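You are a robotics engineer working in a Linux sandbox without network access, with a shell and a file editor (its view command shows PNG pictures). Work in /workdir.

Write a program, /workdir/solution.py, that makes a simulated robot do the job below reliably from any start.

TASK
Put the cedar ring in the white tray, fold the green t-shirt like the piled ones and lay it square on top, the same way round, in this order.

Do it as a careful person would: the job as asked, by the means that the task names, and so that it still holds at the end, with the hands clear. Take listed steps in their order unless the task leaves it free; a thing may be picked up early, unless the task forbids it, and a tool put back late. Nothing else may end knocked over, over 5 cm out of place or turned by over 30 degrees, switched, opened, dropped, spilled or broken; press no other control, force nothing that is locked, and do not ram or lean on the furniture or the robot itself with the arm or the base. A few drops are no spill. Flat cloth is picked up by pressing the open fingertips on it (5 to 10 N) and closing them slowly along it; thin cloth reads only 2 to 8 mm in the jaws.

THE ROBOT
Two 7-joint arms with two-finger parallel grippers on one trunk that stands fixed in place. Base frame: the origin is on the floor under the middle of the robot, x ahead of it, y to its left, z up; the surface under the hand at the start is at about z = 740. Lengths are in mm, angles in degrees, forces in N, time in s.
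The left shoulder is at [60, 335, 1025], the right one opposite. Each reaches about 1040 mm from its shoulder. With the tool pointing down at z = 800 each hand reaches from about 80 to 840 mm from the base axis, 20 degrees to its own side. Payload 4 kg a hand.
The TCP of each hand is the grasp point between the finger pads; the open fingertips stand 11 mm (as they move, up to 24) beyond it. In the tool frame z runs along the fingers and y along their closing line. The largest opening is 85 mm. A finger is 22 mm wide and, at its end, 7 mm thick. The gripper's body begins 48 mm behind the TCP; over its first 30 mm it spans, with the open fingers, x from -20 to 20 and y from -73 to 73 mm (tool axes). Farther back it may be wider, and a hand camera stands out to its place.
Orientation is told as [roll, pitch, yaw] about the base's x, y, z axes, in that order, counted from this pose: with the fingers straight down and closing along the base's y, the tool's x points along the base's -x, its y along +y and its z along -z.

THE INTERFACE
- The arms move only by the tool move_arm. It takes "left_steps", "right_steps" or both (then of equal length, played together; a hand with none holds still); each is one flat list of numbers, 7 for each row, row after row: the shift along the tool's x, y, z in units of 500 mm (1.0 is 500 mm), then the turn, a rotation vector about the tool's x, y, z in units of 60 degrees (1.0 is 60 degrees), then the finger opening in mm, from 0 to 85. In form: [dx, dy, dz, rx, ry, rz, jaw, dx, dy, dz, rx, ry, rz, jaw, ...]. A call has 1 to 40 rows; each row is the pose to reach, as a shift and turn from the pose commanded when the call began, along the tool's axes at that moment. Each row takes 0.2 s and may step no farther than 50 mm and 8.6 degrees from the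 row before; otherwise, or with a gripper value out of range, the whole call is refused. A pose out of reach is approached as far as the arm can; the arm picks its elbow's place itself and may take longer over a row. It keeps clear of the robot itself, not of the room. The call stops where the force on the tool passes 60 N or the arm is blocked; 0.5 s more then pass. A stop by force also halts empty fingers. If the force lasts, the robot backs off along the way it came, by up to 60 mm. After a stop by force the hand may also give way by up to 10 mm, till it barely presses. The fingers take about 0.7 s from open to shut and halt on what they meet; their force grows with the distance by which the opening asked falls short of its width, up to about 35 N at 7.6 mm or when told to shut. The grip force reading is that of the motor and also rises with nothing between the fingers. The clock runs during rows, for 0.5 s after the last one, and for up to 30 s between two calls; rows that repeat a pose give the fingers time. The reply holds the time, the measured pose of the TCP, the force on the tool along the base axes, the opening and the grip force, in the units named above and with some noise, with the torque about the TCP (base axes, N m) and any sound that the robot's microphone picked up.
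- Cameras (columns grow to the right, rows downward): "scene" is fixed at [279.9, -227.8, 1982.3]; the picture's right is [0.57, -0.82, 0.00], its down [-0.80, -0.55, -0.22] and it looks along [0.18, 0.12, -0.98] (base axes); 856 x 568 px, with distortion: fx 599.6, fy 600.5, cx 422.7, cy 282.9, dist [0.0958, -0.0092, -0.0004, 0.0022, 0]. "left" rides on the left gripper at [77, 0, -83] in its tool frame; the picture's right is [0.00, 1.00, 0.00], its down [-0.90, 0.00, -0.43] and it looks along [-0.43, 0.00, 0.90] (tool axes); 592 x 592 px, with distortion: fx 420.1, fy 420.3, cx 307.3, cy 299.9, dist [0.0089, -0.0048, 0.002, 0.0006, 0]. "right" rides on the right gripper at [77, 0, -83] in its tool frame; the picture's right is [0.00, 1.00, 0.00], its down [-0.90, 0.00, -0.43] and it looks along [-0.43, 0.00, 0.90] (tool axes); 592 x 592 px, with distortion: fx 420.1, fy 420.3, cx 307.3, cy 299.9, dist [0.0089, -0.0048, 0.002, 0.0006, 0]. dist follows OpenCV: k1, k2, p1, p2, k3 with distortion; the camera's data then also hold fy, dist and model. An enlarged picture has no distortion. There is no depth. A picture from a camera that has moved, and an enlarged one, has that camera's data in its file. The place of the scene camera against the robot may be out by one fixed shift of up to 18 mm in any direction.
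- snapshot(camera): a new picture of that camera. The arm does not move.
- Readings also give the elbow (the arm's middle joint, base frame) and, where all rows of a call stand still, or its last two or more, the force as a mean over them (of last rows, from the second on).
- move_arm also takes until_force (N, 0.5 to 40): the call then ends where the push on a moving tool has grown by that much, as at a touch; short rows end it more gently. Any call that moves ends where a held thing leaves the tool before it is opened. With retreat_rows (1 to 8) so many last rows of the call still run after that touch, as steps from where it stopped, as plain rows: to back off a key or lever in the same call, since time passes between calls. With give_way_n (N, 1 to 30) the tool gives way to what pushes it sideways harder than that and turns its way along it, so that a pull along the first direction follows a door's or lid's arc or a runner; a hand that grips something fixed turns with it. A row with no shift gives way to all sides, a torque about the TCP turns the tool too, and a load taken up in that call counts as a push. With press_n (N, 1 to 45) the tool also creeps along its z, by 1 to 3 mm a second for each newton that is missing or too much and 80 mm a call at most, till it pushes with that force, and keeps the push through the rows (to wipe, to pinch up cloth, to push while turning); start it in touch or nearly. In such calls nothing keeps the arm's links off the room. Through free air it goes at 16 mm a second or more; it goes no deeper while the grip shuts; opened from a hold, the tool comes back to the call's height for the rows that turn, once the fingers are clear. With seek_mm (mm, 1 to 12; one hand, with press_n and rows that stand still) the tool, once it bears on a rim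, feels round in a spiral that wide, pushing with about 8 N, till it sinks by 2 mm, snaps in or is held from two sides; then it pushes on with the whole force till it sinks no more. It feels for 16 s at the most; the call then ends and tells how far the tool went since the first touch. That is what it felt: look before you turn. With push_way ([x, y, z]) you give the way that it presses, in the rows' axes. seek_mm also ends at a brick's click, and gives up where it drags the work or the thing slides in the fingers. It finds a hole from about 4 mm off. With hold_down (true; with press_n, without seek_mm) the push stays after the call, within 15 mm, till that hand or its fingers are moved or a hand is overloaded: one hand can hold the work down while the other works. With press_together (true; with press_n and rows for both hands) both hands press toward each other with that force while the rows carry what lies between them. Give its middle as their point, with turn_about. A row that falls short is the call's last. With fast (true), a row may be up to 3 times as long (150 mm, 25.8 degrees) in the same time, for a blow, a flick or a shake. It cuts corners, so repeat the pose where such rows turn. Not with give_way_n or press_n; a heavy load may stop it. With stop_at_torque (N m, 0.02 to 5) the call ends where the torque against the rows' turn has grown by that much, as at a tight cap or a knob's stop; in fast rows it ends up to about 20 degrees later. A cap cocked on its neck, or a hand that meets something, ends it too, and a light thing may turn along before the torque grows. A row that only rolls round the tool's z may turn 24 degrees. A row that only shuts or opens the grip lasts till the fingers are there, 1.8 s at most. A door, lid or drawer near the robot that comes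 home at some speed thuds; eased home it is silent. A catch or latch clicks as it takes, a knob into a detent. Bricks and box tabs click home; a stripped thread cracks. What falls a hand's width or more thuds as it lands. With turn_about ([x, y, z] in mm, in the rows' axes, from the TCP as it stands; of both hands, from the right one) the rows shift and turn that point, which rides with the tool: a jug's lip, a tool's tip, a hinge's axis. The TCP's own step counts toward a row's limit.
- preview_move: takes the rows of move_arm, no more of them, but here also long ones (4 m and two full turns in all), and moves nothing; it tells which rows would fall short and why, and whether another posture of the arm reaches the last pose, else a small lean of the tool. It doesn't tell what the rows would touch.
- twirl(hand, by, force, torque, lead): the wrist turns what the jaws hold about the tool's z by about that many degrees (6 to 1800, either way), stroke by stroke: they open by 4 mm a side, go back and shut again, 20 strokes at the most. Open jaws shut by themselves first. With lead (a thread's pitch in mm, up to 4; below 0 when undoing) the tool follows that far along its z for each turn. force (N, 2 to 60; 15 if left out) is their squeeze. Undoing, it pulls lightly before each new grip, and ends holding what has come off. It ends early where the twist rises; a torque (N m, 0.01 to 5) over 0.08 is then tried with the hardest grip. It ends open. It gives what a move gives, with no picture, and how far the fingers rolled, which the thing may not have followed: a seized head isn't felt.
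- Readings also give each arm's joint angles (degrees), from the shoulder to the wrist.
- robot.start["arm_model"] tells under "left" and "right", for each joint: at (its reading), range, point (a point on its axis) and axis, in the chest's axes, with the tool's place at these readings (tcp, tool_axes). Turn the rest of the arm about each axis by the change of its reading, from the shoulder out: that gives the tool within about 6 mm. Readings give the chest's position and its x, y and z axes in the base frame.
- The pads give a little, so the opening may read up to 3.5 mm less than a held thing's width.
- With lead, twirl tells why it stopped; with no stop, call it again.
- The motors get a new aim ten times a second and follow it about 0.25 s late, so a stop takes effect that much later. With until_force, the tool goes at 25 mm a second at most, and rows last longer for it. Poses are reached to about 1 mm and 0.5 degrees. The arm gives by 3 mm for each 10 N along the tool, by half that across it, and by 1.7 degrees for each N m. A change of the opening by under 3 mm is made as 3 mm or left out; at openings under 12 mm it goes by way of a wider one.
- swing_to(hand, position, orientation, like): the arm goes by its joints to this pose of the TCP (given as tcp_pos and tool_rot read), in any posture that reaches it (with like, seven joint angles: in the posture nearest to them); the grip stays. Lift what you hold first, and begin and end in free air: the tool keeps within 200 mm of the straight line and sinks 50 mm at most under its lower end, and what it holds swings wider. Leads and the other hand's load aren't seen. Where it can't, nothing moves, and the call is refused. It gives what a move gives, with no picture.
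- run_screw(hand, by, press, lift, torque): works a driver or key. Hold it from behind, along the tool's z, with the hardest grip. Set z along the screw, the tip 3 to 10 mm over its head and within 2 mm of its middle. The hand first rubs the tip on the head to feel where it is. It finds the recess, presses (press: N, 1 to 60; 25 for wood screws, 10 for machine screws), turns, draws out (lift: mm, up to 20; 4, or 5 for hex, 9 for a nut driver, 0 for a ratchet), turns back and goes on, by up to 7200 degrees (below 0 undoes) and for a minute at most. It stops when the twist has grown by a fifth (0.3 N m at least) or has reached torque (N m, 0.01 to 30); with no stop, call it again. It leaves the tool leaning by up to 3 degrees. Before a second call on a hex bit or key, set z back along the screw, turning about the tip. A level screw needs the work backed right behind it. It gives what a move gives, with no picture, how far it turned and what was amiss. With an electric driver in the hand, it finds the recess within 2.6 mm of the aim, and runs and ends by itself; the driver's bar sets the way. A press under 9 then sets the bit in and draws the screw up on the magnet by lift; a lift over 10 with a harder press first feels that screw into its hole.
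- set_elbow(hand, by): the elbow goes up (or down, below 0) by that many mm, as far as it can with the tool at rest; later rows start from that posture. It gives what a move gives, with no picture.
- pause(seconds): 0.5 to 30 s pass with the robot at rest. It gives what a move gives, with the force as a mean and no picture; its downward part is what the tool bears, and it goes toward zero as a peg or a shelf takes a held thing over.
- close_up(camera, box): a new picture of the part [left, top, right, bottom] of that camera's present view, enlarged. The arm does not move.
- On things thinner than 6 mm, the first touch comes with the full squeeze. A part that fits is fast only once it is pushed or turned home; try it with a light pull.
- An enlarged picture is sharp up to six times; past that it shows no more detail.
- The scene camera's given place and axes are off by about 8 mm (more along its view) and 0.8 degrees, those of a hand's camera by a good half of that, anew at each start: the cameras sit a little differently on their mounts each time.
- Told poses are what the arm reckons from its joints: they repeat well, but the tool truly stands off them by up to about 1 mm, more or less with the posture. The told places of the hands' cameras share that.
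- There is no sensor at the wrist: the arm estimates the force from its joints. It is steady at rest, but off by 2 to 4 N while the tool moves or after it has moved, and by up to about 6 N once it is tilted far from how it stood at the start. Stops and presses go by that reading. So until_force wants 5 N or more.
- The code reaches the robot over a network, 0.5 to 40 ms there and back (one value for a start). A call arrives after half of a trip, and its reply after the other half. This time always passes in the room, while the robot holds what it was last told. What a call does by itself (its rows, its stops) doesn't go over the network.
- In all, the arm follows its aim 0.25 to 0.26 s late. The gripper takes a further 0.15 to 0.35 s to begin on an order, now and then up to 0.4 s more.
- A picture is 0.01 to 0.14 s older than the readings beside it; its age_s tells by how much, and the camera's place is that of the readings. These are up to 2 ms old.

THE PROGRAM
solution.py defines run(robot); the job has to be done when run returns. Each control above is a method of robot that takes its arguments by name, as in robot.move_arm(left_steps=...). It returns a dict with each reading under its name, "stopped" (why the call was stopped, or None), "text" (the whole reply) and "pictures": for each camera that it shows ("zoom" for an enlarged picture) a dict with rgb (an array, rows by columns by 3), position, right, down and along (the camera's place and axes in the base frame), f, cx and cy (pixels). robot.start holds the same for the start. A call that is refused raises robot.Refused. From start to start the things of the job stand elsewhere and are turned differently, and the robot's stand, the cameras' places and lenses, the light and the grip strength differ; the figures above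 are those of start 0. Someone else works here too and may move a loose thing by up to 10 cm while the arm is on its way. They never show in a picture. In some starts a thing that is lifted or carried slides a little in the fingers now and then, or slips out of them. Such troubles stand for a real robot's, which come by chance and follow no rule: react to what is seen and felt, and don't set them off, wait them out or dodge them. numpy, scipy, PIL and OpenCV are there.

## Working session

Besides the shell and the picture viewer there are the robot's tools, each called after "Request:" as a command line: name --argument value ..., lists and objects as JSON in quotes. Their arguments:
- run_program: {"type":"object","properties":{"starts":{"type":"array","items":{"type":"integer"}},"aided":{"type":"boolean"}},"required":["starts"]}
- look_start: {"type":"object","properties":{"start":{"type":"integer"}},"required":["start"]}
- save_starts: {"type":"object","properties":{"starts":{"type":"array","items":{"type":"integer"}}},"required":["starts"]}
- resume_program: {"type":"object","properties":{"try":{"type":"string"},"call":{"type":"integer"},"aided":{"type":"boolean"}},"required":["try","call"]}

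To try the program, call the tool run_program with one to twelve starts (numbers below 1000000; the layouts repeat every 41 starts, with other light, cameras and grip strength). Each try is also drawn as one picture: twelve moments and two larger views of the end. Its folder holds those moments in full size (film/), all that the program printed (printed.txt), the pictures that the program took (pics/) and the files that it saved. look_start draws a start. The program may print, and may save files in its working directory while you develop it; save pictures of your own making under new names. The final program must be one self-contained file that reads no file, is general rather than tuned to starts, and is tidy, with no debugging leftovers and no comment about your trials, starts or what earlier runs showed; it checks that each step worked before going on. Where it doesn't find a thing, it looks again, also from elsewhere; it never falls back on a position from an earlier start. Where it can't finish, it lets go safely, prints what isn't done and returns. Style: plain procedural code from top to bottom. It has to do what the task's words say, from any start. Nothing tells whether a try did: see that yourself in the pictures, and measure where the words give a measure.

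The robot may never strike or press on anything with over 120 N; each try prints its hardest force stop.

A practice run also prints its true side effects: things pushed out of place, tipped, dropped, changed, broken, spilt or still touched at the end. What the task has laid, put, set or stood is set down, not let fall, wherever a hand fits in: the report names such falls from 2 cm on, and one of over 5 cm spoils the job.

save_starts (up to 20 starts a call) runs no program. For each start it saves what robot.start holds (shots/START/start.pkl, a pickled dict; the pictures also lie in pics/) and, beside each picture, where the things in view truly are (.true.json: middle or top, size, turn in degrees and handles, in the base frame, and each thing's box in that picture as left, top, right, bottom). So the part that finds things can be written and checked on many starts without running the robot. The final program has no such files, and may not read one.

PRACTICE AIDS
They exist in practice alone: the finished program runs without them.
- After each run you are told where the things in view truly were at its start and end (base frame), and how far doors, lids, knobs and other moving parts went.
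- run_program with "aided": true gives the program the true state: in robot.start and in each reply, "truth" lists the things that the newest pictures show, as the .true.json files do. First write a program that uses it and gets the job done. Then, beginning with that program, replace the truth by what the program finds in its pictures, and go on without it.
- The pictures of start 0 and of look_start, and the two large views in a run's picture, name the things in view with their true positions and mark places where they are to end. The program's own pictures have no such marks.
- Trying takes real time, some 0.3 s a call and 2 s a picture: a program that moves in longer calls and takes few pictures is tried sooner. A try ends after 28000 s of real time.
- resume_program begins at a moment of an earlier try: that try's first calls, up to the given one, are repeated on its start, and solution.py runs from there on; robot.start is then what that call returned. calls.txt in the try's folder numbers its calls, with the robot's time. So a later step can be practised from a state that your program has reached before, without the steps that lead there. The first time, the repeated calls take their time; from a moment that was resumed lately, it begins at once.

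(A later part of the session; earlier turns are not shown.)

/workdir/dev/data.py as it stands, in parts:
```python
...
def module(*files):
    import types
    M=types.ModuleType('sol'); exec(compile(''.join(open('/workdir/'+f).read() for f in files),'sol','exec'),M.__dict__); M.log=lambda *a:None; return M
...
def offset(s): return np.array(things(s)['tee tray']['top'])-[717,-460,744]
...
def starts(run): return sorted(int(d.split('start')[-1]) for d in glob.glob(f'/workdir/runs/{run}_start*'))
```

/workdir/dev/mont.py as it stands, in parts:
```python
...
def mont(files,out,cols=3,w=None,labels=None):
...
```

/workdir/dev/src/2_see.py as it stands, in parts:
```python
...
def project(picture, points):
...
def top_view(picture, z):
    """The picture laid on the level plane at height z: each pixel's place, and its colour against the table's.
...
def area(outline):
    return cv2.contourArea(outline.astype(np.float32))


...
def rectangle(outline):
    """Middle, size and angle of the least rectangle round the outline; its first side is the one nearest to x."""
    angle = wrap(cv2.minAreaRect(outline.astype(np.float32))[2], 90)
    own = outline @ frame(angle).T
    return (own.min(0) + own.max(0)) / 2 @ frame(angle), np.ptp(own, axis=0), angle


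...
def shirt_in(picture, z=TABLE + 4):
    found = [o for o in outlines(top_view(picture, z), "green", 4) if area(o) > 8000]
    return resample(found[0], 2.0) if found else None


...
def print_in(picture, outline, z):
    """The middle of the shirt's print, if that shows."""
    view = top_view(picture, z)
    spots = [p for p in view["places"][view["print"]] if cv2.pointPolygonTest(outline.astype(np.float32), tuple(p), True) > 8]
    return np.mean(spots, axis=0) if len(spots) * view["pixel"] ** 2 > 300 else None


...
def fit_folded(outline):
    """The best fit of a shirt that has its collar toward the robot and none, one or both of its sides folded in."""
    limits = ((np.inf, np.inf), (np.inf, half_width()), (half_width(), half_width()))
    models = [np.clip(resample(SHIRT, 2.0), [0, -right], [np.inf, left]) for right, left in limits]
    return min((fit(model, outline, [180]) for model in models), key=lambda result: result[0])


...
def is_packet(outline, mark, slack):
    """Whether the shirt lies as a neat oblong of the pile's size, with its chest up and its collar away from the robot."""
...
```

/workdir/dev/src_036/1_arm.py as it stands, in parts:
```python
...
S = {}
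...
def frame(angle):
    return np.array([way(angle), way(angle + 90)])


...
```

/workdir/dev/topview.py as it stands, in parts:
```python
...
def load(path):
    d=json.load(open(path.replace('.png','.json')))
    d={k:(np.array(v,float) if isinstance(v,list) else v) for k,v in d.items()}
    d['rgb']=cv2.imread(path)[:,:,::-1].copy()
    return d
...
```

Request:
run_program --starts '[306,416,406,427,434,437,401,413,409,411,425,431]'

```text
start 306: the program ran to its end; ended at 309 s after 122 calls; force stops 0; side effects: none; picture: runs/041_start306/film.png
truly, at the start (base frame, mm): cedar ring middle [435.0, 405.0, 790.0], turned -81.0 degrees; tee tray top [667.0, -510.0, 744.0], turned -90.0 degrees; green t-shirt middle [512.0, -64.0, 772.0], its own corners (two of the hem, then the upper outer ends) [[591.0, -60.0, 741.0], [519.0, -69.0, 741.0], [463.0, 34.0, 741.0], [567.0, -141.0, 741.0]], the middle of its top edge [428.0, -42.0, 745.0], 20% lying open; brush middle [470.0, -535.0, 784.0], turned -88.0 degrees; folded orange t-shirt middle [436.0, 410.0, 771.0], turned -89.0 degrees; folded grey shorts middle [436.0, -532.0, 763.0], turned -89.0 degrees; cedar block middle [395.0, -535.0, 779.0], turned -73.0 degrees; folded red t-shirt middle [435.0, 402.0, 750.0], turned -91.0 degrees; folded black shorts middle [423.0, -542.0, 747.0], turned -91.0 degrees
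truly, at the end (base frame, mm): cedar ring middle [654.0, -478.0, 752.0], turned -75.0 degrees; tee tray top [667.0, -510.0, 744.0], turned -90.0 degrees; green t-shirt middle [413.0, 412.0, 793.0], its own corners (two of the hem, then the upper outer ends) [[486.0, 436.0, 786.0], [492.0, 378.0, 790.0], [418.0, 434.0, 799.0], [413.0, 426.0, 786.0]], the middle of its top edge [537.0, 403.0, 784.0], 29% lying open; cedar block middle [395.0, -535.0, 779.0], turned -73.0 degrees; brush middle [470.0, -535.0, 784.0], turned -88.0 degrees; folded grey shorts middle [436.0, -532.0, 763.0], turned -89.0 degrees; folded black shorts middle [423.0, -542.0, 747.0], turned -91.0 degrees; white tray middle [667.0, -510.0, 765.0], turned -90.0 degrees

start 416: the program ran to its end; ended at 301 s after 122 calls; force stops 0; side effects: none; picture: runs/041_start416/film.png
truly, at the start (base frame, mm): cedar ring middle [435.0, 405.0, 790.0], turned -81.0 degrees; tee tray top [667.0, -510.0, 744.0], turned -90.0 degrees; green t-shirt middle [518.0, -46.0, 772.0], its own corners (two of the hem, then the upper outer ends) [[439.0, -51.0, 741.0], [511.0, -42.0, 741.0], [567.0, -144.0, 741.0], [463.0, 31.0, 741.0]], the middle of its top edge [602.0, -68.0, 745.0], 20% lying open; brush middle [470.0, -535.0, 784.0], turned -88.0 degrees; cedar block middle [395.0, -535.0, 779.0], turned -73.0 degrees; folded grey shorts middle [436.0, -532.0, 763.0], turned -89.0 degrees; folded black shorts middle [423.0, -542.0, 747.0], turned -91.0 degrees; folded orange t-shirt middle [436.0, 410.0, 771.0], turned -89.0 degrees; white tray middle [667.0, -510.0, 765.0], turned -90.0 degrees; folded red t-shirt middle [435.0, 402.0, 750.0], turned -91.0 degrees
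truly, at the end (base frame, mm): cedar ring middle [649.0, -485.0, 752.0], turned -76.0 degrees; tee tray top [667.0, -510.0, 744.0], turned -90.0 degrees; green t-shirt middle [426.0, 412.0, 793.0], its own corners (two of the hem, then the upper outer ends) [[506.0, 421.0, 787.0], [515.0, 394.0, 792.0], [427.0, 428.0, 802.0], [477.0, 419.0, 806.0]], the middle of its top edge [538.0, 404.0, 783.0], 27% lying open; cedar block middle [395.0, -535.0, 779.0], turned -73.0 degrees; brush middle [470.0, -535.0, 784.0], turned -88.0 degrees; folded grey shorts middle [436.0, -532.0, 763.0], turned -89.0 degrees; folded black shorts middle [423.0, -542.0, 747.0], turned -91.0 degrees; white tray middle [667.0, -510.0, 765.0], turned -90.0 degrees

start 406: the program ran to its end; ended at 307 s after 121 calls; force stops 0; side effects: none; picture: runs/041_start406/film.png
truly, at the start (base frame, mm): cedar ring middle [485.0, 455.0, 790.0], turned -81.0 degrees; tee tray top [717.0, -460.0, 744.0], turned -90.0 degrees; green t-shirt middle [568.0, 4.0, 772.0], its own corners (two of the hem, then the upper outer ends) [[489.0, -1.0, 741.0], [561.0, 8.0, 741.0], [617.0, -94.0, 741.0], [513.0, 81.0, 741.0]], the middle of its top edge [652.0, -18.0, 745.0], 20% lying open; cedar block middle [445.0, -485.0, 779.0], turned -73.0 degrees; folded orange t-shirt middle [486.0, 460.0, 771.0], turned -89.0 degrees
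truly, at the end (base frame, mm): cedar ring middle [702.0, -434.0, 752.0], turned -76.0 degrees; tee tray top [717.0, -460.0, 744.0], turned -90.0 degrees; green t-shirt middle [472.0, 461.0, 793.0], its own corners (two of the hem, then the upper outer ends) [[555.0, 488.0, 789.0], [545.0, 450.0, 793.0], [503.0, 478.0, 802.0], [521.0, 471.0, 787.0]], the middle of its top edge [590.0, 459.0, 783.0], 27% lying open; cedar block middle [445.0, -485.0, 779.0], turned -73.0 degrees; brush middle [520.0, -485.0, 784.0], turned -88.0 degrees; folded grey shorts middle [486.0, -482.0, 763.0], turned -89.0 degrees; folded black shorts middle [473.0, -492.0, 747.0], turned -91.0 degrees

start 427: the program ran to its end; ended at 332 s after 124 calls; force stops 0; side effects: none; picture: runs/041_start427/film.png
truly, at the start (base frame, mm): cedar ring middle [385.0, 605.0, 790.0], turned -81.0 degrees; tee tray top [617.0, -310.0, 744.0], turned -90.0 degrees; green t-shirt middle [462.0, 136.0, 772.0], its own corners (two of the hem, then the upper outer ends) [[541.0, 140.0, 741.0], [469.0, 131.0, 741.0], [413.0, 234.0, 741.0], [517.0, 59.0, 741.0]], the middle of its top edge [378.0, 158.0, 745.0], 20% lying open; folded orange t-shirt middle [386.0, 610.0, 771.0], turned -89.0 degrees; folded red t-shirt middle [385.0, 602.0, 750.0], turned -91.0 degrees; blue shorts middle [621.0, 580.0, 775.0], its own corners (two of the hem, then the upper outer ends) [[572.0, 596.0, 745.0], [614.0, 480.0, 745.0], [655.0, 528.0, 745.0], [652.0, 573.0, 745.0]], the middle of its top edge [715.0, 609.0, 749.0], 26% lying open; tub middle [617.0, 580.0, 777.0], turned -90.0 degrees; brush middle [420.0, -335.0, 784.0], turned -88.0 degrees; cedar block middle [345.0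, -335.0, 779.0], turned -73.0 degrees; folded grey shorts middle [386.0, -332.0, 763.0], turned -89.0 degrees
truly, at the end (base frame, mm): cedar ring middle [602.0, -289.0, 752.0], turned -75.0 degrees; tee tray top [617.0, -310.0, 744.0], turned -90.0 degrees; green t-shirt middle [374.0, 610.0, 792.0], its own corners (two of the hem, then the upper outer ends) [[463.0, 652.0, 789.0], [460.0, 580.0, 791.0], [394.0, 650.0, 797.0], [403.0, 585.0, 790.0]], the middle of its top edge [488.0, 604.0, 783.0], 28% lying open; brush middle [420.0, -335.0, 784.0], turned -88.0 degrees; cedar block middle [345.0, -335.0, 779.0], turned -73.0 degrees; folded grey shorts middle [386.0, -332.0, 763.0], turned -89.0 degrees; folded black shorts middle [373.0, -342.0, 747.0], turned -91.0 degrees; white tray middle [617.0, -310.0, 765.0], turned -90.0 degrees

start 434: the program ran to its end; ended at 312 s after 123 calls; force stops 0; side effects: none; picture: runs/041_start434/film.png
truly, at the start (base frame, mm): cedar ring middle [435.0, 505.0, 790.0], turned -81.0 degrees; tee tray top [667.0, -410.0, 744.0], turned -90.0 degrees; green t-shirt middle [518.0, 54.0, 772.0], its own corners (two of the hem, then the upper outer ends) [[439.0, 49.0, 741.0], [511.0, 58.0, 741.0], [567.0, -44.0, 741.0], [463.0, 131.0, 741.0]], the middle of its top edge [602.0, 32.0, 745.0], 20% lying open; folded orange t-shirt middle [436.0, 510.0, 771.0], turned -89.0 degrees; folded red t-shirt middle [435.0, 502.0, 750.0], turned -91.0 degrees; blue shorts middle [671.0, 479.0, 775.0], its own corners (two of the hem, then the upper outer ends) [[622.0, 496.0, 745.0], [664.0, 380.0, 745.0], [705.0, 428.0, 745.0], [702.0, 473.0, 745.0]], the middle of its top edge [765.0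, 509.0, 749.0], 26% lying open; tub middle [667.0, 480.0, 777.0], turned -90.0 degrees; brush middle [470.0, -435.0, 784.0], turned -88.0 degrees; folded grey shorts middle [436.0, -432.0, 763.0], turned -89.0 degrees; cedar block middle [395.0, -435.0, 779.0], turned -73.0 degrees; folded black shorts middle [423.0, -442.0, 747.0], turned -91.0 degrees
truly, at the end (base frame, mm): cedar ring middle [647.0, -385.0, 752.0], turned -77.0 degrees; tee tray top [667.0, -410.0, 744.0], turned -90.0 degrees; green t-shirt middle [420.0, 516.0, 794.0], its own corners (two of the hem, then the upper outer ends) [[509.0, 539.0, 794.0], [509.0, 492.0, 791.0], [430.0, 553.0, 797.0], [415.0, 522.0, 786.0]], the middle of its top edge [532.0, 523.0, 783.0], 27% lying open; cedar block middle [395.0, -435.0, 779.0], turned -73.0 degrees; brush middle [470.0, -435.0, 784.0], turned -88.0 degrees; folded grey shorts middle [436.0, -432.0, 763.0], turned -89.0 degrees; folded black shorts middle [423.0, -442.0, 747.0], turned -91.0 degrees; white tray middle [667.0, -410.0, 765.0], turned -90.0 degrees

start 437: the program ran to its end; ended at 312 s after 121 calls; force stops 0; side effects: none; picture: runs/041_start437/film.png
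truly, at the start (base frame, mm): cedar ring middle [535.0, 455.0, 790.0], turned -81.0 degrees; tee tray top [767.0, -460.0, 744.0], turned -90.0 degrees; green t-shirt middle [612.0, -14.0, 772.0], its own corners (two of the hem, then the upper outer ends) [[691.0, -10.0, 741.0], [619.0, -19.0, 741.0], [563.0, 84.0, 741.0], [667.0, -91.0, 741.0]], the middle of its top edge [528.0, 8.0, 745.0], 20% lying open
truly, at the end (base frame, mm): cedar ring middle [753.0, -446.0, 752.0], turned -75.0 degrees; tee tray top [768.0, -460.0, 744.0], turned -90.0 degrees; green t-shirt middle [527.0, 460.0, 794.0], its own corners (two of the hem, then the upper outer ends) [[610.0, 491.0, 785.0], [578.0, 449.0, 790.0], [539.0, 505.0, 800.0], [549.0, 460.0, 786.0]], the middle of its top edge [643.0, 452.0, 783.0], 26% lying open; cedar block middle [495.0, -485.0, 779.0], turned -73.0 degrees; folded grey shorts middle [536.0, -482.0, 763.0], turned -89.0 degrees; brush middle [570.0, -485.0, 784.0], turned -88.0 degrees; folded black shorts middle [523.0, -492.0, 747.0], turned -91.0 degrees
Setback: stopped in row 22 (left hand): the held thing left the tool; the commanded pose is now the measured one

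start 401: the program ran to its end; ended at 282 s after 112 calls; force stops 0; side effects: none; picture: runs/041_start401/film.png
truly, at the start (base frame, mm): cedar ring middle [485.0, 455.0, 790.0], turned -81.0 degrees; tee tray top [717.0, -460.0, 744.0], turned -90.0 degrees; green t-shirt middle [568.0, 4.0, 772.0], its own corners (two of the hem, then the upper outer ends) [[489.0, -1.0, 741.0], [561.0, 8.0, 741.0], [617.0, -94.0, 741.0], [513.0, 81.0, 741.0]], the middle of its top edge [652.0, -18.0, 745.0], 20% lying open; folded orange t-shirt middle [486.0, 460.0, 771.0], turned -89.0 degrees; folded red t-shirt middle [485.0, 452.0, 750.0], turned -91.0 degrees
truly, at the end (base frame, mm): cedar ring middle [702.0, -443.0, 752.0], turned -75.0 degrees; tee tray top [717.0, -460.0, 744.0], turned -90.0 degrees; green t-shirt middle [474.0, 461.0, 796.0], its own corners (two of the hem, then the upper outer ends) [[533.0, 468.0, 788.0], [551.0, 448.0, 791.0], [494.0, 495.0, 805.0], [488.0, 489.0, 791.0]], the middle of its top edge [595.0, 456.0, 783.0], 26% lying open; cedar block middle [445.0, -485.0, 779.0], turned -73.0 degrees; brush middle [520.0, -485.0, 784.0], turned -88.0 degrees; folded grey shorts middle [486.0, -482.0, 763.0], turned -89.0 degrees; folded black shorts middle [473.0, -492.0, 747.0], turned -91.0 degrees
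Setback: stopped in row 3 (left hand): the held thing left the tool; the commanded pose is now the measured one

start 413: the program ran to its end; ended at 379 s after 140 calls; force stops 0; side effects: none; picture: runs/041_start413/film.png
truly, at the start (base frame, mm): cedar ring middle [385.0, 555.0, 790.0], turned -81.0 degrees; tee tray top [617.0, -360.0, 744.0], turned -90.0 degrees; green t-shirt middle [468.0, 104.0, 772.0], its own corners (two of the hem, then the upper outer ends) [[389.0, 100.0, 741.0], [461.0, 109.0, 741.0], [517.0, 6.0, 741.0], [413.0, 181.0, 741.0]], the middle of its top edge [552.0, 82.0, 745.0], 20% lying open
truly, at the end (base frame, mm): cedar ring middle [594.0, -335.0, 752.0], turned -78.0 degrees; tee tray top [617.0, -360.0, 744.0], turned -90.0 degrees; green t-shirt middle [366.0, 564.0, 793.0], its own corners (two of the hem, then the upper outer ends) [[456.0, 584.0, 790.0], [458.0, 533.0, 787.0], [391.0, 599.0, 796.0], [386.0, 564.0, 799.0]], the middle of its top edge [481.0, 569.0, 788.0], 27% lying open; brush middle [420.0, -385.0, 784.0], turned -88.0 degrees; cedar block middle [345.0, -385.0, 779.0], turned -73.0 degrees; folded grey shorts middle [386.0, -382.0, 763.0], turned -89.0 degrees; folded black shorts middle [373.0, -392.0, 747.0], turned -91.0 degrees; white tray middle [617.0, -360.0, 765.0], turned -90.0 degrees
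Setback: the cloth is not in the fingers

start 409: the program ran to its end; ended at 311 s after 120 calls; force stops 0; side effects: none; picture: runs/041_start409/film.png
truly, at the start (base frame, mm): cedar ring middle [535.0, 455.0, 790.0], turned -81.0 degrees; tee tray top [767.0, -460.0, 744.0], turned -90.0 degrees; green t-shirt middle [612.0, -14.0, 772.0], its own corners (two of the hem, then the upper outer ends) [[691.0, -10.0, 741.0], [619.0, -19.0, 741.0], [563.0, 84.0, 741.0], [667.0, -91.0, 741.0]], the middle of its top edge [528.0, 8.0, 745.0], 20% lying open
truly, at the end (base frame, mm): cedar ring middle [755.0, -433.0, 752.0], turned -77.0 degrees; tee tray top [767.0, -460.0, 744.0], turned -90.0 degrees; green t-shirt middle [520.0, 461.0, 793.0], its own corners (two of the hem, then the upper outer ends) [[591.0, 475.0, 793.0], [604.0, 443.0, 791.0], [524.0, 500.0, 800.0], [521.0, 470.0, 786.0]], the middle of its top edge [642.0, 456.0, 783.0], 27% lying open; cedar block middle [495.0, -485.0, 779.0], turned -73.0 degrees; folded grey shorts middle [536.0, -482.0, 763.0], turned -89.0 degrees; brush middle [570.0, -485.0, 784.0], turned -88.0 degrees; folded black shorts middle [523.0, -492.0, 747.0], turned -91.0 degrees

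start 411: the program ran to its end; ended at 315 s after 127 calls; force stops 0; side effects: none; picture: runs/041_start411/film.png
truly, at the start (base frame, mm): cedar ring middle [482.0, 435.0, 790.0], turned -81.0 degrees; tee tray top [717.0, -460.0, 744.0], turned -90.0 degrees; green t-shirt middle [568.0, 4.0, 772.0], its own corners (two of the hem, then the upper outer ends) [[489.0, 0.0, 741.0], [561.0, 9.0, 741.0], [617.0, -94.0, 741.0], [513.0, 81.0, 741.0]], the middle of its top edge [652.0, -18.0, 745.0], 20% lying open; cedar block middle [445.0, -485.0, 779.0], turned -73.0 degrees; brush middle [520.0, -485.0, 784.0], turned -88.0 degrees; folded grey shorts middle [486.0, -482.0, 763.0], turned -89.0 degrees; folded orange t-shirt middle [483.0, 440.0, 771.0], turned -89.0 degrees; folded black shorts middle [473.0, -492.0, 747.0], turned -91.0 degrees
truly, at the end (base frame, mm): cedar ring middle [704.0, -453.0, 752.0], turned -75.0 degrees; tee tray top [717.0, -460.0, 744.0], turned -90.0 degrees; green t-shirt middle [463.0, 443.0, 792.0], its own corners (two of the hem, then the upper outer ends) [[540.0, 463.0, 787.0], [542.0, 419.0, 791.0], [476.0, 448.0, 795.0], [514.0, 452.0, 800.0]], the middle of its top edge [586.0, 447.0, 783.0], 29% lying open; cedar block middle [445.0, -485.0, 779.0], turned -73.0 degrees; brush middle [520.0, -485.0, 784.0], turned -88.0 degrees; folded grey shorts middle [486.0, -482.0, 763.0], turned -89.0 degrees; folded black shorts middle [473.0, -492.0, 747.0], turned -91.0 degrees
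Setback: the cloth is not in the fingers

start 425: the program ran to its end; ended at 323 s after 124 calls; force stops 0; side effects: none; picture: runs/041_start425/film.png
truly, at the start (base frame, mm): cedar ring middle [435.0, 455.0, 790.0], turned -81.0 degrees; tee tray top [667.0, -460.0, 744.0], turned -90.0 degrees; green t-shirt middle [518.0, 4.0, 772.0], its own corners (two of the hem, then the upper outer ends) [[439.0, 0.0, 741.0], [511.0, 9.0, 741.0], [567.0, -94.0, 741.0], [463.0, 81.0, 741.0]], the middle of its top edge [602.0, -18.0, 745.0], 20% lying open; brush middle [470.0, -485.0, 784.0], turned -88.0 degrees; cedar block middle [395.0, -485.0, 779.0], turned -73.0 degrees; folded grey shorts middle [436.0, -482.0, 763.0], turned -89.0 degrees; folded black shorts middle [423.0, -492.0, 747.0], turned -91.0 degrees; folded orange t-shirt middle [436.0, 460.0, 771.0], turned -89.0 degrees
truly, at the end (base frame, mm): cedar ring middle [649.0, -440.0, 752.0], turned -75.0 degrees; tee tray top [667.0, -460.0, 744.0], turned -90.0 degrees; green t-shirt middle [420.0, 462.0, 792.0], its own corners (two of the hem, then the upper outer ends) [[505.0, 478.0, 790.0], [511.0, 439.0, 790.0], [430.0, 489.0, 800.0], [473.0, 438.0, 790.0]], the middle of its top edge [536.0, 448.0, 783.0], 28% lying open; cedar block middle [395.0, -485.0, 779.0], turned -73.0 degrees; brush middle [470.0, -485.0, 784.0], turned -88.0 degrees; folded grey shorts middle [436.0, -482.0, 763.0], turned -89.0 degrees; folded black shorts middle [423.0, -492.0, 747.0], turned -91.0 degrees; white tray middle [667.0, -460.0, 765.0], turned -90.0 degrees

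start 431: the program ran to its end; ended at 553 s after 196 calls; force stops 0; side effects: none; picture: runs/041_start431/film.png
truly, at the start (base frame, mm): cedar ring middle [535.0, 605.0, 790.0], turned -81.0 degrees; tee tray top [767.0, -310.0, 744.0], turned -90.0 degrees; green t-shirt middle [612.0, 136.0, 772.0], its own corners (two of the hem, then the upper outer ends) [[691.0, 140.0, 741.0], [619.0, 131.0, 741.0], [563.0, 234.0, 741.0], [667.0, 59.0, 741.0]], the middle of its top edge [528.0, 158.0, 745.0], 20% lying open; cedar block middle [495.0, -335.0, 779.0], turned -73.0 degrees; brush middle [570.0, -335.0, 784.0], turned -88.0 degrees; folded grey shorts middle [536.0, -332.0, 763.0], turned -89.0 degrees; folded black shorts middle [523.0, -342.0, 747.0], turned -91.0 degrees; folded orange t-shirt middle [536.0, 610.0, 771.0], turned -89.0 degrees; folded red t-shirt middle [535.0, 602.0, 750.0], turned -91.0 degrees
truly, at the end (base frame, mm): cedar ring middle [754.0, -293.0, 752.0], turned -77.0 degrees; tee tray top [767.0, -310.0, 744.0], turned -90.0 degrees; green t-shirt middle [522.0, 608.0, 795.0], its own corners (two of the hem, then the upper outer ends) [[635.0, 656.0, 794.0], [609.0, 585.0, 787.0], [587.0, 589.0, 800.0], [435.0, 602.0, 788.0]], the middle of its top edge [629.0, 629.0, 800.0], 24% lying open; cedar block middle [495.0, -335.0, 779.0], turned -73.0 degrees; brush middle [570.0, -335.0, 784.0], turned -88.0 degrees; folded grey shorts middle [536.0, -332.0, 763.0], turned -89.0 degrees; folded black shorts middle [523.0, -342.0, 747.0], turned -91.0 degrees
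```

```bash
cd /workdir/dev; python fin.py 041 - 370 4
```

```text
041 306 155 size [234. 201.] want [227. 189.] mid [-7. -1.] ang -1 miss [-5.  6. 12.  7.] fill 0.91 bulge [7. 0. 1. 4.] mark [-44.   9.] OK
041 401 142 size [231. 179.] want [221. 184.] mid [ 7. -3.] ang -1 miss [11. -4. -2. -1.] fill 0.88 bulge [14.  1.  3.  4.] mark [-48.   6.] OK
041 406 152 size [230. 180.] want [225. 186.] mid [-3. -4.] ang -2 miss [-2. -4.  6.  0.] fill 0.92 bulge [7. 3. 0. 3.] mark [-44.   6.] OK
041 409 152 size [230. 183.] want [225. 187.] mid [-2. -3.] ang -2 miss [-0. -2.  3.  2.] fill 0.92 bulge [7. 1. 0. 4.] mark [-46.  10.] OK
041 411 160 size [234. 201.] want [229. 190.] mid [-9.  4.] ang 4 miss [-4. 14. 10.  5.] fill 0.91 bulge [2. 2. 3. 3.] mark [-46.   5.] OK
041 413 176 size [228. 190.] want [224. 185.] mid [-6.  3.] ang -2 miss [-6.  6.  8.  3.] fill 0.90 bulge [12.  1.  2.  1.] mark [-51.  -4.] OK
041 416 154 size [223. 182.] want [221. 182.] mid [-0. -1.] ang -0 miss [ 1. -0.  1.  1.] fill 0.90 bulge [10.  2.  2.  3.] mark [-45.  11.] OK
041 425 156 size [222. 194.] want [225. 185.] mid [-4.  2.] ang -2 miss [-5.  4.  4.  4.] fill 0.90 bulge [6. 1. 4. 1.] mark [-48.  -1.] OK
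041 427 158 size [222. 184.] want [220. 182.] mid [0. 1.] ang 0 miss [ 2.  3.  1. -0.] fill 0.92 bulge [9. 2. 2. 3.] mark [-45.  -1.] OK
041 431 240 size [217. 174.] want [223. 184.] mid [ 0. -5.] ang -2 miss [-3. -7. -3. -2.] fill 0.90 bulge [9. 3. 1. 7.] mark [-51. -10.] OK
041 434 155 size [227. 181.] want [222. 184.] mid [-3.  4.] ang 0 miss [ 1.  2.  5. -4.] fill 0.89 bulge [12.  2.  4.  2.] mark [-46.   2.] OK
041 437 154 size [226. 172.] want [220. 182.] mid [ 6. -2.] ang -1 miss [10. -5. -3. -3.] fill 0.90 bulge [13.  1.  2.  4.] mark [-47.  -2.] OK
```

View /workdir/dev/t.png

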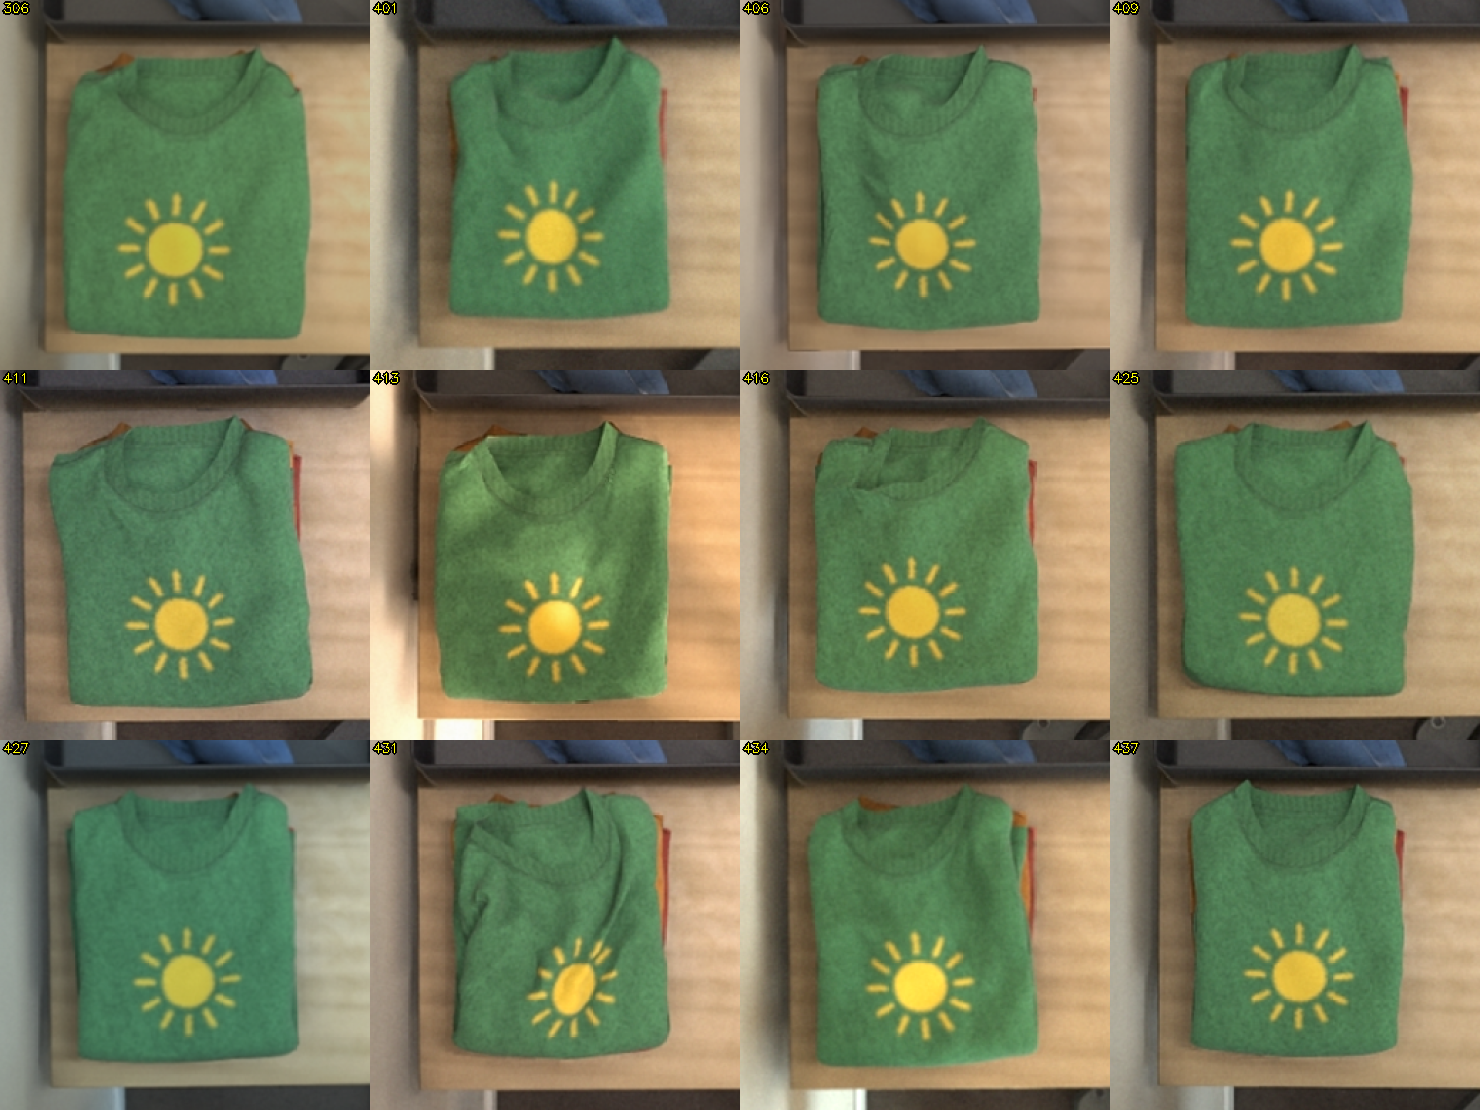

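```bash
cd /workdir/dev; cat all.py; python all.py 041 431 250 6
```

```text
"""all.py RUN START [width cols lo hi]: every look at the table, as a top view (no log needed)"""
from data import *
from mont import mont
M=module('dev/src/1_arm.py','dev/src/2_see.py'); ims=[];ls=[]
run,s=sys.argv[1],int(sys.argv[2]); off=offset(s%41)
F=[f for f in sorted(glob.glob(f'/workdir/runs/{run}_start{s}/pics/*_left.png')+glob.glob(f'/workdir/runs/{run}_start{s}/pics/*_right.png')) if '000_' not in f]
n=0
for f in F[8:]:
    j=json.load(open(f[:-4]+'.json'))
    if j['position'][2]<1250 or abs(j['position'][1]-off[1])>200: continue
    p=load(f); c=np.array([580+off[0],off[1]-15]); t=np.linspace(300,-300,300); G=np.dstack(np.meshgrid(t,t,indexing='ij'))+c
    ims.append(cv2.remap(p['rgb'],*M.project(p,np.dstack([G,np.full((300,300),745)])),cv2.INTER_LINEAR)[...,::-1].copy()); ls.append(f'{s}:{f.split("/")[-1][:3]}')
a=[int(v) for v in sys.argv[3:]]+[200,8,0,99][len(sys.argv)-3:]
mont(ims[a[2]:a[3]],'t.png',a[1],a[0],ls[a[2]:a[3]]); print(len(ims))
16
```

View /workdir/dev/t.png

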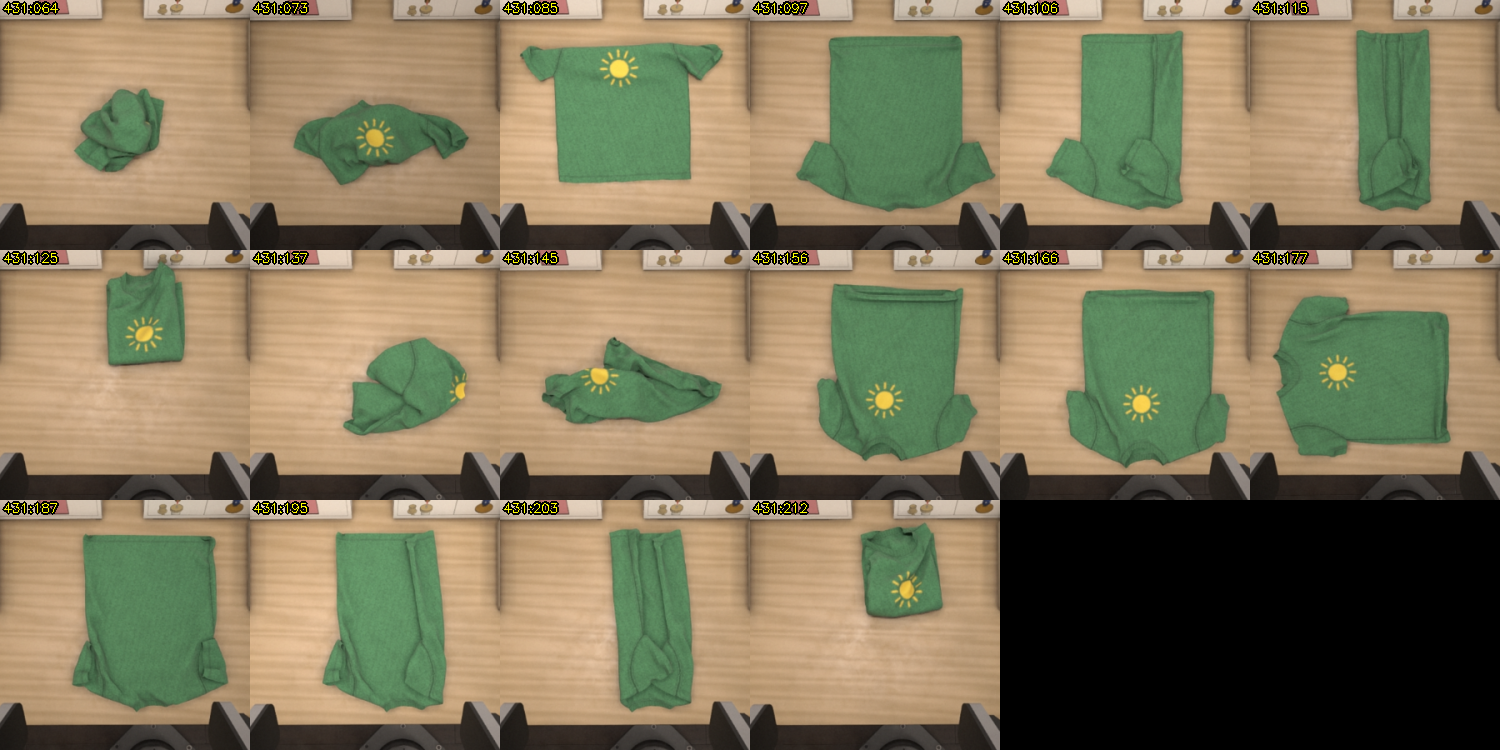

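```bash
cd /workdir/dev; cat tp.py; cat > fs.py <<'E'
"""fs.py RUNS: misfit of each flat lay that was then folded, and the measures of each table packet"""
from data import *
import os,pickle,multiprocessing as mp
def job(a):
    run,s=a; cv2.setNumThreads(1); off=offset(s%41)
    M=module('dev/src/1_arm.py','dev/src/2_see.py'); M.S['packet']=np.array([224.,185])
    F=[f for f in sorted(glob.glob(f'/workdir/runs/{run}_start{s}/pics/*_left.png')) if '000_' not in f]
    M.shirt_in(dict(load(F[0]),camera='left')); out=[]
    for f in F[7:]:
        j=json.load(open(f[:-4]+'.json'))
        if j['position'][2]<1250 or abs(j['position'][1]-off[1])>200: continue
        p=dict(load(f),camera='left'); o=M.shirt_in(p)
        if o is None: continue
        mark=M.print_in(p,o,744.); mis,origin,ang=M.fit_folded(o); size=M.rectangle(o)[1]
        if mark is None and mis<16 and size[1]>330:
            own=(o-origin)@M.frame(ang).T
            out.append(('flat',f,round(mis,1),round(own[:,1].max()),round(-own[:,1].min()),round(size[0])))
        elif mark is not None and size.max()<280 and size.min()<225 and M.area(o)>0.8*size.prod():
            out.append(('pack',f,size.round().astype(int).tolist(),bool(M.is_packet(o,mark,4))))
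    return run,s,out
if __name__=='__main__':
    jobs=[(r,s) for r in sys.argv[1].split(',') for s in starts(r)]
    with mp.Pool(2) as P: R=P.map(job,jobs)
    pickle.dump(R,open('fs.pkl','wb'))
    for run,s,out in R: print(run,s,offset(s%41)[:2].astype(int),*[(o[0][0],)+o[2:] for o in out])
E
OMP_NUM_THREADS=1 python fs.py 033,036,041,034 | sed 's/np.float64//g; s/[(),]//g; s/'"'"'//g'
```

```text
"""tp.py RUNS: packets on the table with the program's measures; draws the rejected ones"""
from data import *
from mont import mont
M=module('dev/src/1_arm.py','dev/src/2_see.py'); ims=[];ls=[]
for run in sys.argv[1].split(','):
  for s in starts(run):
    M.S.clear(); off=offset(s%41); M.S['pile top']=782
    F=[f for f in sorted(glob.glob(f'/workdir/runs/{run}_start{s}/pics/*_left.png')) if '000_' not in f]
    p=load(F[0]); p['camera']='left'; M.top_view(p,744)
    for f in F[4:]:
        j=json.load(open(f[:-4]+'.json'))
        if j['position'][2]<1250: continue
        if j['position'][1]-off[1]>350:
            if int(f.split('/')[-1][:3])<75:
                p=load(f); p['camera']='left'; q=M.pile_in(p)
                if q: M.S['packet']=q['size']+[12,10]
            continue
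        if int(f.split('/')[-1][:3])<105: continue
        p=load(f); p['camera']='left'; o=M.shirt_in(p)
        if o is None: continue
        mid,sz,an=M.rectangle(o)
        if sz.max()>275: continue
        mark=M.print_in(p,o,744); ow=(o-mid)@M.frame(an).T
        bul=[sz[k]/2-np.median([sd*M.edge_at(ow,k,t*sz[1-k],sd,3) for t in np.linspace(-.4,.4,17)]) for k in (0,1) for sd in (1,-1)]
        ok=M.is_packet(o,mark,4)
        print(run,s,f[-12:-9],sz.round(),'want',M.S['packet'].round(),'ang %.0f'%an,'fill %.2f'%(M.area(o)/sz.prod()),'bulge',np.round(bul),'mark',None if mark is None else (M.frame(an)@(mark-mid)).round(),'' if ok else 'REJECT')
        if not ok:
            t=np.linspace(150,-150,300); G=np.dstack(np.meshgrid(t,t,indexing='ij'))+mid
            ims.append(cv2.remap(p['rgb'],*M.project(p,np.dstack([G,np.full((300,300),745)])),cv2.INTER_CUBIC)[...,::-1].copy()); ls.append(f'{run}:{s}')
if ims: mont(ims,'t.png',5,300,ls)
033 200 [ 0 50] f 9.9 213 186 431 p [225 187] True
033 201 [0 0] f 6.7 237 185 419 p [223 181] True
033 202 [50  0] f 7.7 214 236 411 p [228 177] True
033 203 [0 0] f 5.1 236 232 424 p [229 182] True
033 204 [50  0] f 8.8 223 190 415 p [226 182] True
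033 205 [  0 -50] f 6.8 230 215 426 p [223 175] True
033 206 [0 0] f 6.9 225 240 421 p [224 176] True
033 207 [-50   0] f 6.6 226 190 431 p [220 189] True
033 208 [-100  100] f 7.3 233 200 430 p [222 183] True
033 209 [-100  150] f 7.6 229 232 415 p [215 176] True
033 210 [  0 100] f 4.8 225 239 428 f 3.6 94 242 450 p [236 184] True
033 211 [-50 -50] f 7.1 231 236 409 p [223 184] True
036 300 [0 0] f 7.1 230 214 418 p [237 177] True
036 301 [50  0] f 10.2 218 185 415 p [212 184] True
036 302 [-50   0] f 10.6 225 173 409 p [215 189] True
036 303 [-100  100] f 7.6 224 202 424 p [228 183] True
036 304 [-100  150] f 6.5 229 235 420 p [226 180] True
036 305 [  0 100] f 7.0 240 241 406 f 5.2 93 241 425 p [228 176] True
036 306 [-50 -50]
036 307 [-50 150] f 10.1 226 192 407 p [214 173] True
036 308 [ 50 150] f 4.5 239 245 420 f 4.5 92 246 432 p [229 173] True
036 309 [50 50] f 4.8 224 236 425 p [227 180] True
036 310 [ 50 100] f 5.8 236 202 433 p [226 190] True
036 311 [-50  50] f 6.7 233 238 419 p [220 177] True
041 306 [-50 -50] f 5.2 234 249 424 f 4.5 94 249 439 p [237 201] True
041 401 [0 0] f 8.9 231 199 417 p [223 182] True
041 406 [0 0] f 7.3 222 194 420 p [234 182] True
041 409 [50  0] f 4.9 240 248 423 f 4.4 92 249 435 p [227 178] True
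041 411 [0 0] f 7.3 233 201 429 f 6.9 235 203 436 p [230 198] True
041 413 [-100  100] f 8.6 228 195 424 p [224 194] True
041 416 [-50 -50] f 7.9 227 179 427 p [222 185] True
041 425 [-50   0] f 7.9 231 203 411 p [228 194] True
041 427 [-100  150] f 7.5 226 234 417 p [216 189] True
041 431 [ 50 150] f 5.5 237 238 420 p [242 187] False f 9.7 184 188 423 p [214 183] True
041 434 [-50  50] f 6.4 231 199 421 p [225 184] True
041 437 [50  0] f 9.7 235 237 399 p [217 174] True
034 0 [  0 -50] f 5.0 226 244 428 p [228 187] True
034 2 [-50   0] f 7.7 229 195 421 p [225 182] True
034 3 [-100  100] f 7.8 232 196 405 p [228 184] True
034 4 [-100  150] f 15.1 231 182 390 f 12.7 234 183 396 f 14.6 159 238 397 f 15.8 151 236 395
034 6 [-50 -50] f 8.7 195 190 423 p [231 186] True
034 7 [-50 150] f 4.8 234 241 428 f 4.8 92 242 433 p [222 191] True
034 8 [ 50 150] f 13.0 139 244 406 f 7.5 234 200 427 p [221 176] True
034 9 [50 50] f 6.3 203 243 434 f 4.5 96 250 446 p [230 183] True
034 11 [-50  50] f 7.8 229 201 409 p [234 187] True
034 13 [0 0] f 6.4 230 194 425 p [222 187] True
034 14 [50  0] f 6.7 233 241 409 p [221 185] True
034 23 [ 50 100] f 5.1 241 242 427 f 4.2 91 243 446 p [228 189] True
```

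```bash
cd /workdir/dev; cat > wr.py <<'E'
"""wr.py: crease measure of table packets and of the last look at the pile, worst first"""
from data import *
from mont import mont
import pickle,os
M=module('dev/src/1_arm.py','dev/src/2_see.py')
def creases(p,o,z,mark):
    v=M.top_view(p,z); mid,size,ang=M.rectangle(o)
    own=(v['places']-mid)@M.frame(ang).T
    px=v['pixel']; L=v['light']
    prt=cv2.dilate(v['print'].astype(np.uint8),np.ones((7,7)))>0
    inside=(abs(own)<size/2-16).all(2)&~prt&~((own[...,0]>size[0]/2-80)&(abs(own[...,1])<75))&(np.linalg.norm(v['places']-mark,axis=2)>50)
    w=(v['green']&~prt).astype(np.float32)
    def bl(s): return cv2.GaussianBlur(L*w,(0,0),s/px)/(cv2.GaussianBlur(w,(0,0),s/px)+1e-6)
    d=(bl(1.5)-bl(7))[inside]
    spots=v['places'][v['print']&(np.linalg.norm(v['places']-mark,axis=2)<70)]
    ev=np.sqrt(np.linalg.eigvalsh(np.cov(spots.T)))
    return d.std()*100,np.percentile(-d,99)*100,ev[0]/ev[1]
rows=[]
for run,s,out in pickle.load(open('fs.pkl','rb')):
    M.S.clear(); F=[f for f in sorted(glob.glob(f'/workdir/runs/{run}_start{s}/pics/*_left.png')) if '000_' not in f]
    M.shirt_in(dict(load(F[0]),camera='left'))
    items=[(o[1],744.) for o in out if o[0]=='pack']
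    if sys.argv[1]=='pile': items=[(F[-1],797.)] if items and run!='034' else []
    for f,z in items:
        p=dict(load(f),camera='left'); o=M.shirt_in(p,z); mark=M.print_in(p,o,z); mid=M.rectangle(o)[0]
        t=np.linspace(140,-140,300); G=np.dstack(np.meshgrid(t,t,indexing='ij'))+mid
        im=cv2.remap(p['rgb'],*M.project(p,np.dstack([G,np.full((300,300),z)])),cv2.INTER_CUBIC)[...,::-1].astype(float)
        rows.append((creases(p,o,z,mark),f'{s}',np.clip(im*130/np.median(im[100:200,80:120,1]),0,255).astype(np.uint8)))
rows.sort(key=lambda r:-r[0][0])
for r in rows: print(r[1],np.round(r[0],2),end='; ')
mont([r[2] for r in rows[:12]],'t.png',6,250,['%s %.1f %.1f %.2f'%(r[1],*r[0]) for r in rows[:12]])
E
python wr.py pile; cp t.png t1.png; echo; python wr.py table; python -c "
import cv2,numpy as np; cv2.imwrite('t.png',np.vstack([cv2.imread('t1.png'),cv2.imread('t.png')]))"
```

```text
431 [ 4.19 15.6   0.73]; 310 [3.68 9.09 0.96]; 205 [ 3.58 12.91  0.91]; 208 [ 3.51 14.1   0.95]; 413 [3.44 8.09 0.99]; 200 [ 3.2  13.95  0.95]; 207 [ 3.18 13.15  0.92]; 307 [3.03 9.44 0.94]; 206 [2.74 7.31 0.91]; 210 [2.73 6.35 0.96]; 204 [2.67 8.58 0.97]; 211 [2.45 6.81 0.94]; 202 [2.43 6.65 0.93]; 308 [2.28 6.8  0.96]; 434 [2.24 5.39 0.92]; 401 [2.21 6.24 0.91]; 203 [2.17 6.18 0.96]; 209 [2.16 6.37 0.93]; 406 [2.06 6.92 0.93]; 309 [2.06 6.43 0.94]; 303 [2.06 4.89 0.95]; 311 [2.01 5.41 0.97]; 300 [1.92 5.35 0.93]; 301 [1.9  5.35 0.94]; 201 [1.89 5.02 0.96]; 416 [1.83 4.49 0.94]; 409 [1.8  4.96 0.98]; 302 [1.77 5.24 0.97]; 411 [1.72 4.6  0.94]; 437 [1.66 4.03 0.95]; 305 [1.65 4.35 0.99]; 304 [1.64 4.17 0.94]; 425 [1.58 3.3  0.93]; 306 [1.57 3.93 0.99]; 427 [1.55 3.5  0.97]; 
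0 [3.13 4.18 0.85]; 303 [3.08 9.29 0.91]; 431 [ 3.06 11.12  0.83]; 431 [2.86 6.95 0.9 ]; 308 [ 2.79 10.44  0.94]; 305 [ 2.53 10.07  0.92]; 406 [2.47 7.06 0.84]; 202 [2.44 6.28 0.91]; 13 [2.44 9.62 0.82]; 307 [2.39 7.05 0.85]; 206 [2.34 9.32 0.83]; 434 [2.34 5.28 0.85]; 14 [2.24 6.92 0.75]; 208 [2.12 6.39 0.96]; 2 [2.   5.   0.97]; 9 [1.99 6.35 0.88]; 413 [1.98 5.07 0.93]; 23 [1.97 4.12 0.93]; 306 [1.92 4.79 0.93]; 411 [1.87 4.6  0.85]; 7 [1.86 4.63 0.95]; 11 [1.86 4.31 0.9 ]; 8 [1.84 4.81 0.91]; 301 [1.8  4.28 0.88]; 425 [1.78 4.37 0.86]; 302 [1.76 5.96 0.86]; 200 [1.74 3.94 0.89]; 207 [1.73 4.11 0.86]; 309 [1.72 4.22 0.9 ]; 310 [1.71 5.21 0.87]; 209 [1.7  3.75 0.87]; 311 [1.67 5.09 0.96]; 6 [1.66 3.56 0.83]; 211 [1.64 3.95 0.9 ]; 437 [1.62 3.69 0.93]; 3 [1.56 3.13 0.93]; 204 [1.56 3.71 0.92]; 210 [1.52 3.61 0.94]; 203 [1.51 3.16 0.89]; 205 [1.51 4.38 0.87]; 304 [1.5  3.32 0.92]; 401 [1.46 3.88 0.85]; 427 [1.45 3.26 0.87]; 416 [1.43 3.46 0.86]; 201 [1.41 3.17 0.91]; 300 [1.41 3.26 0.9 ]; 409 [1.28 2.87 0.93]; 
```

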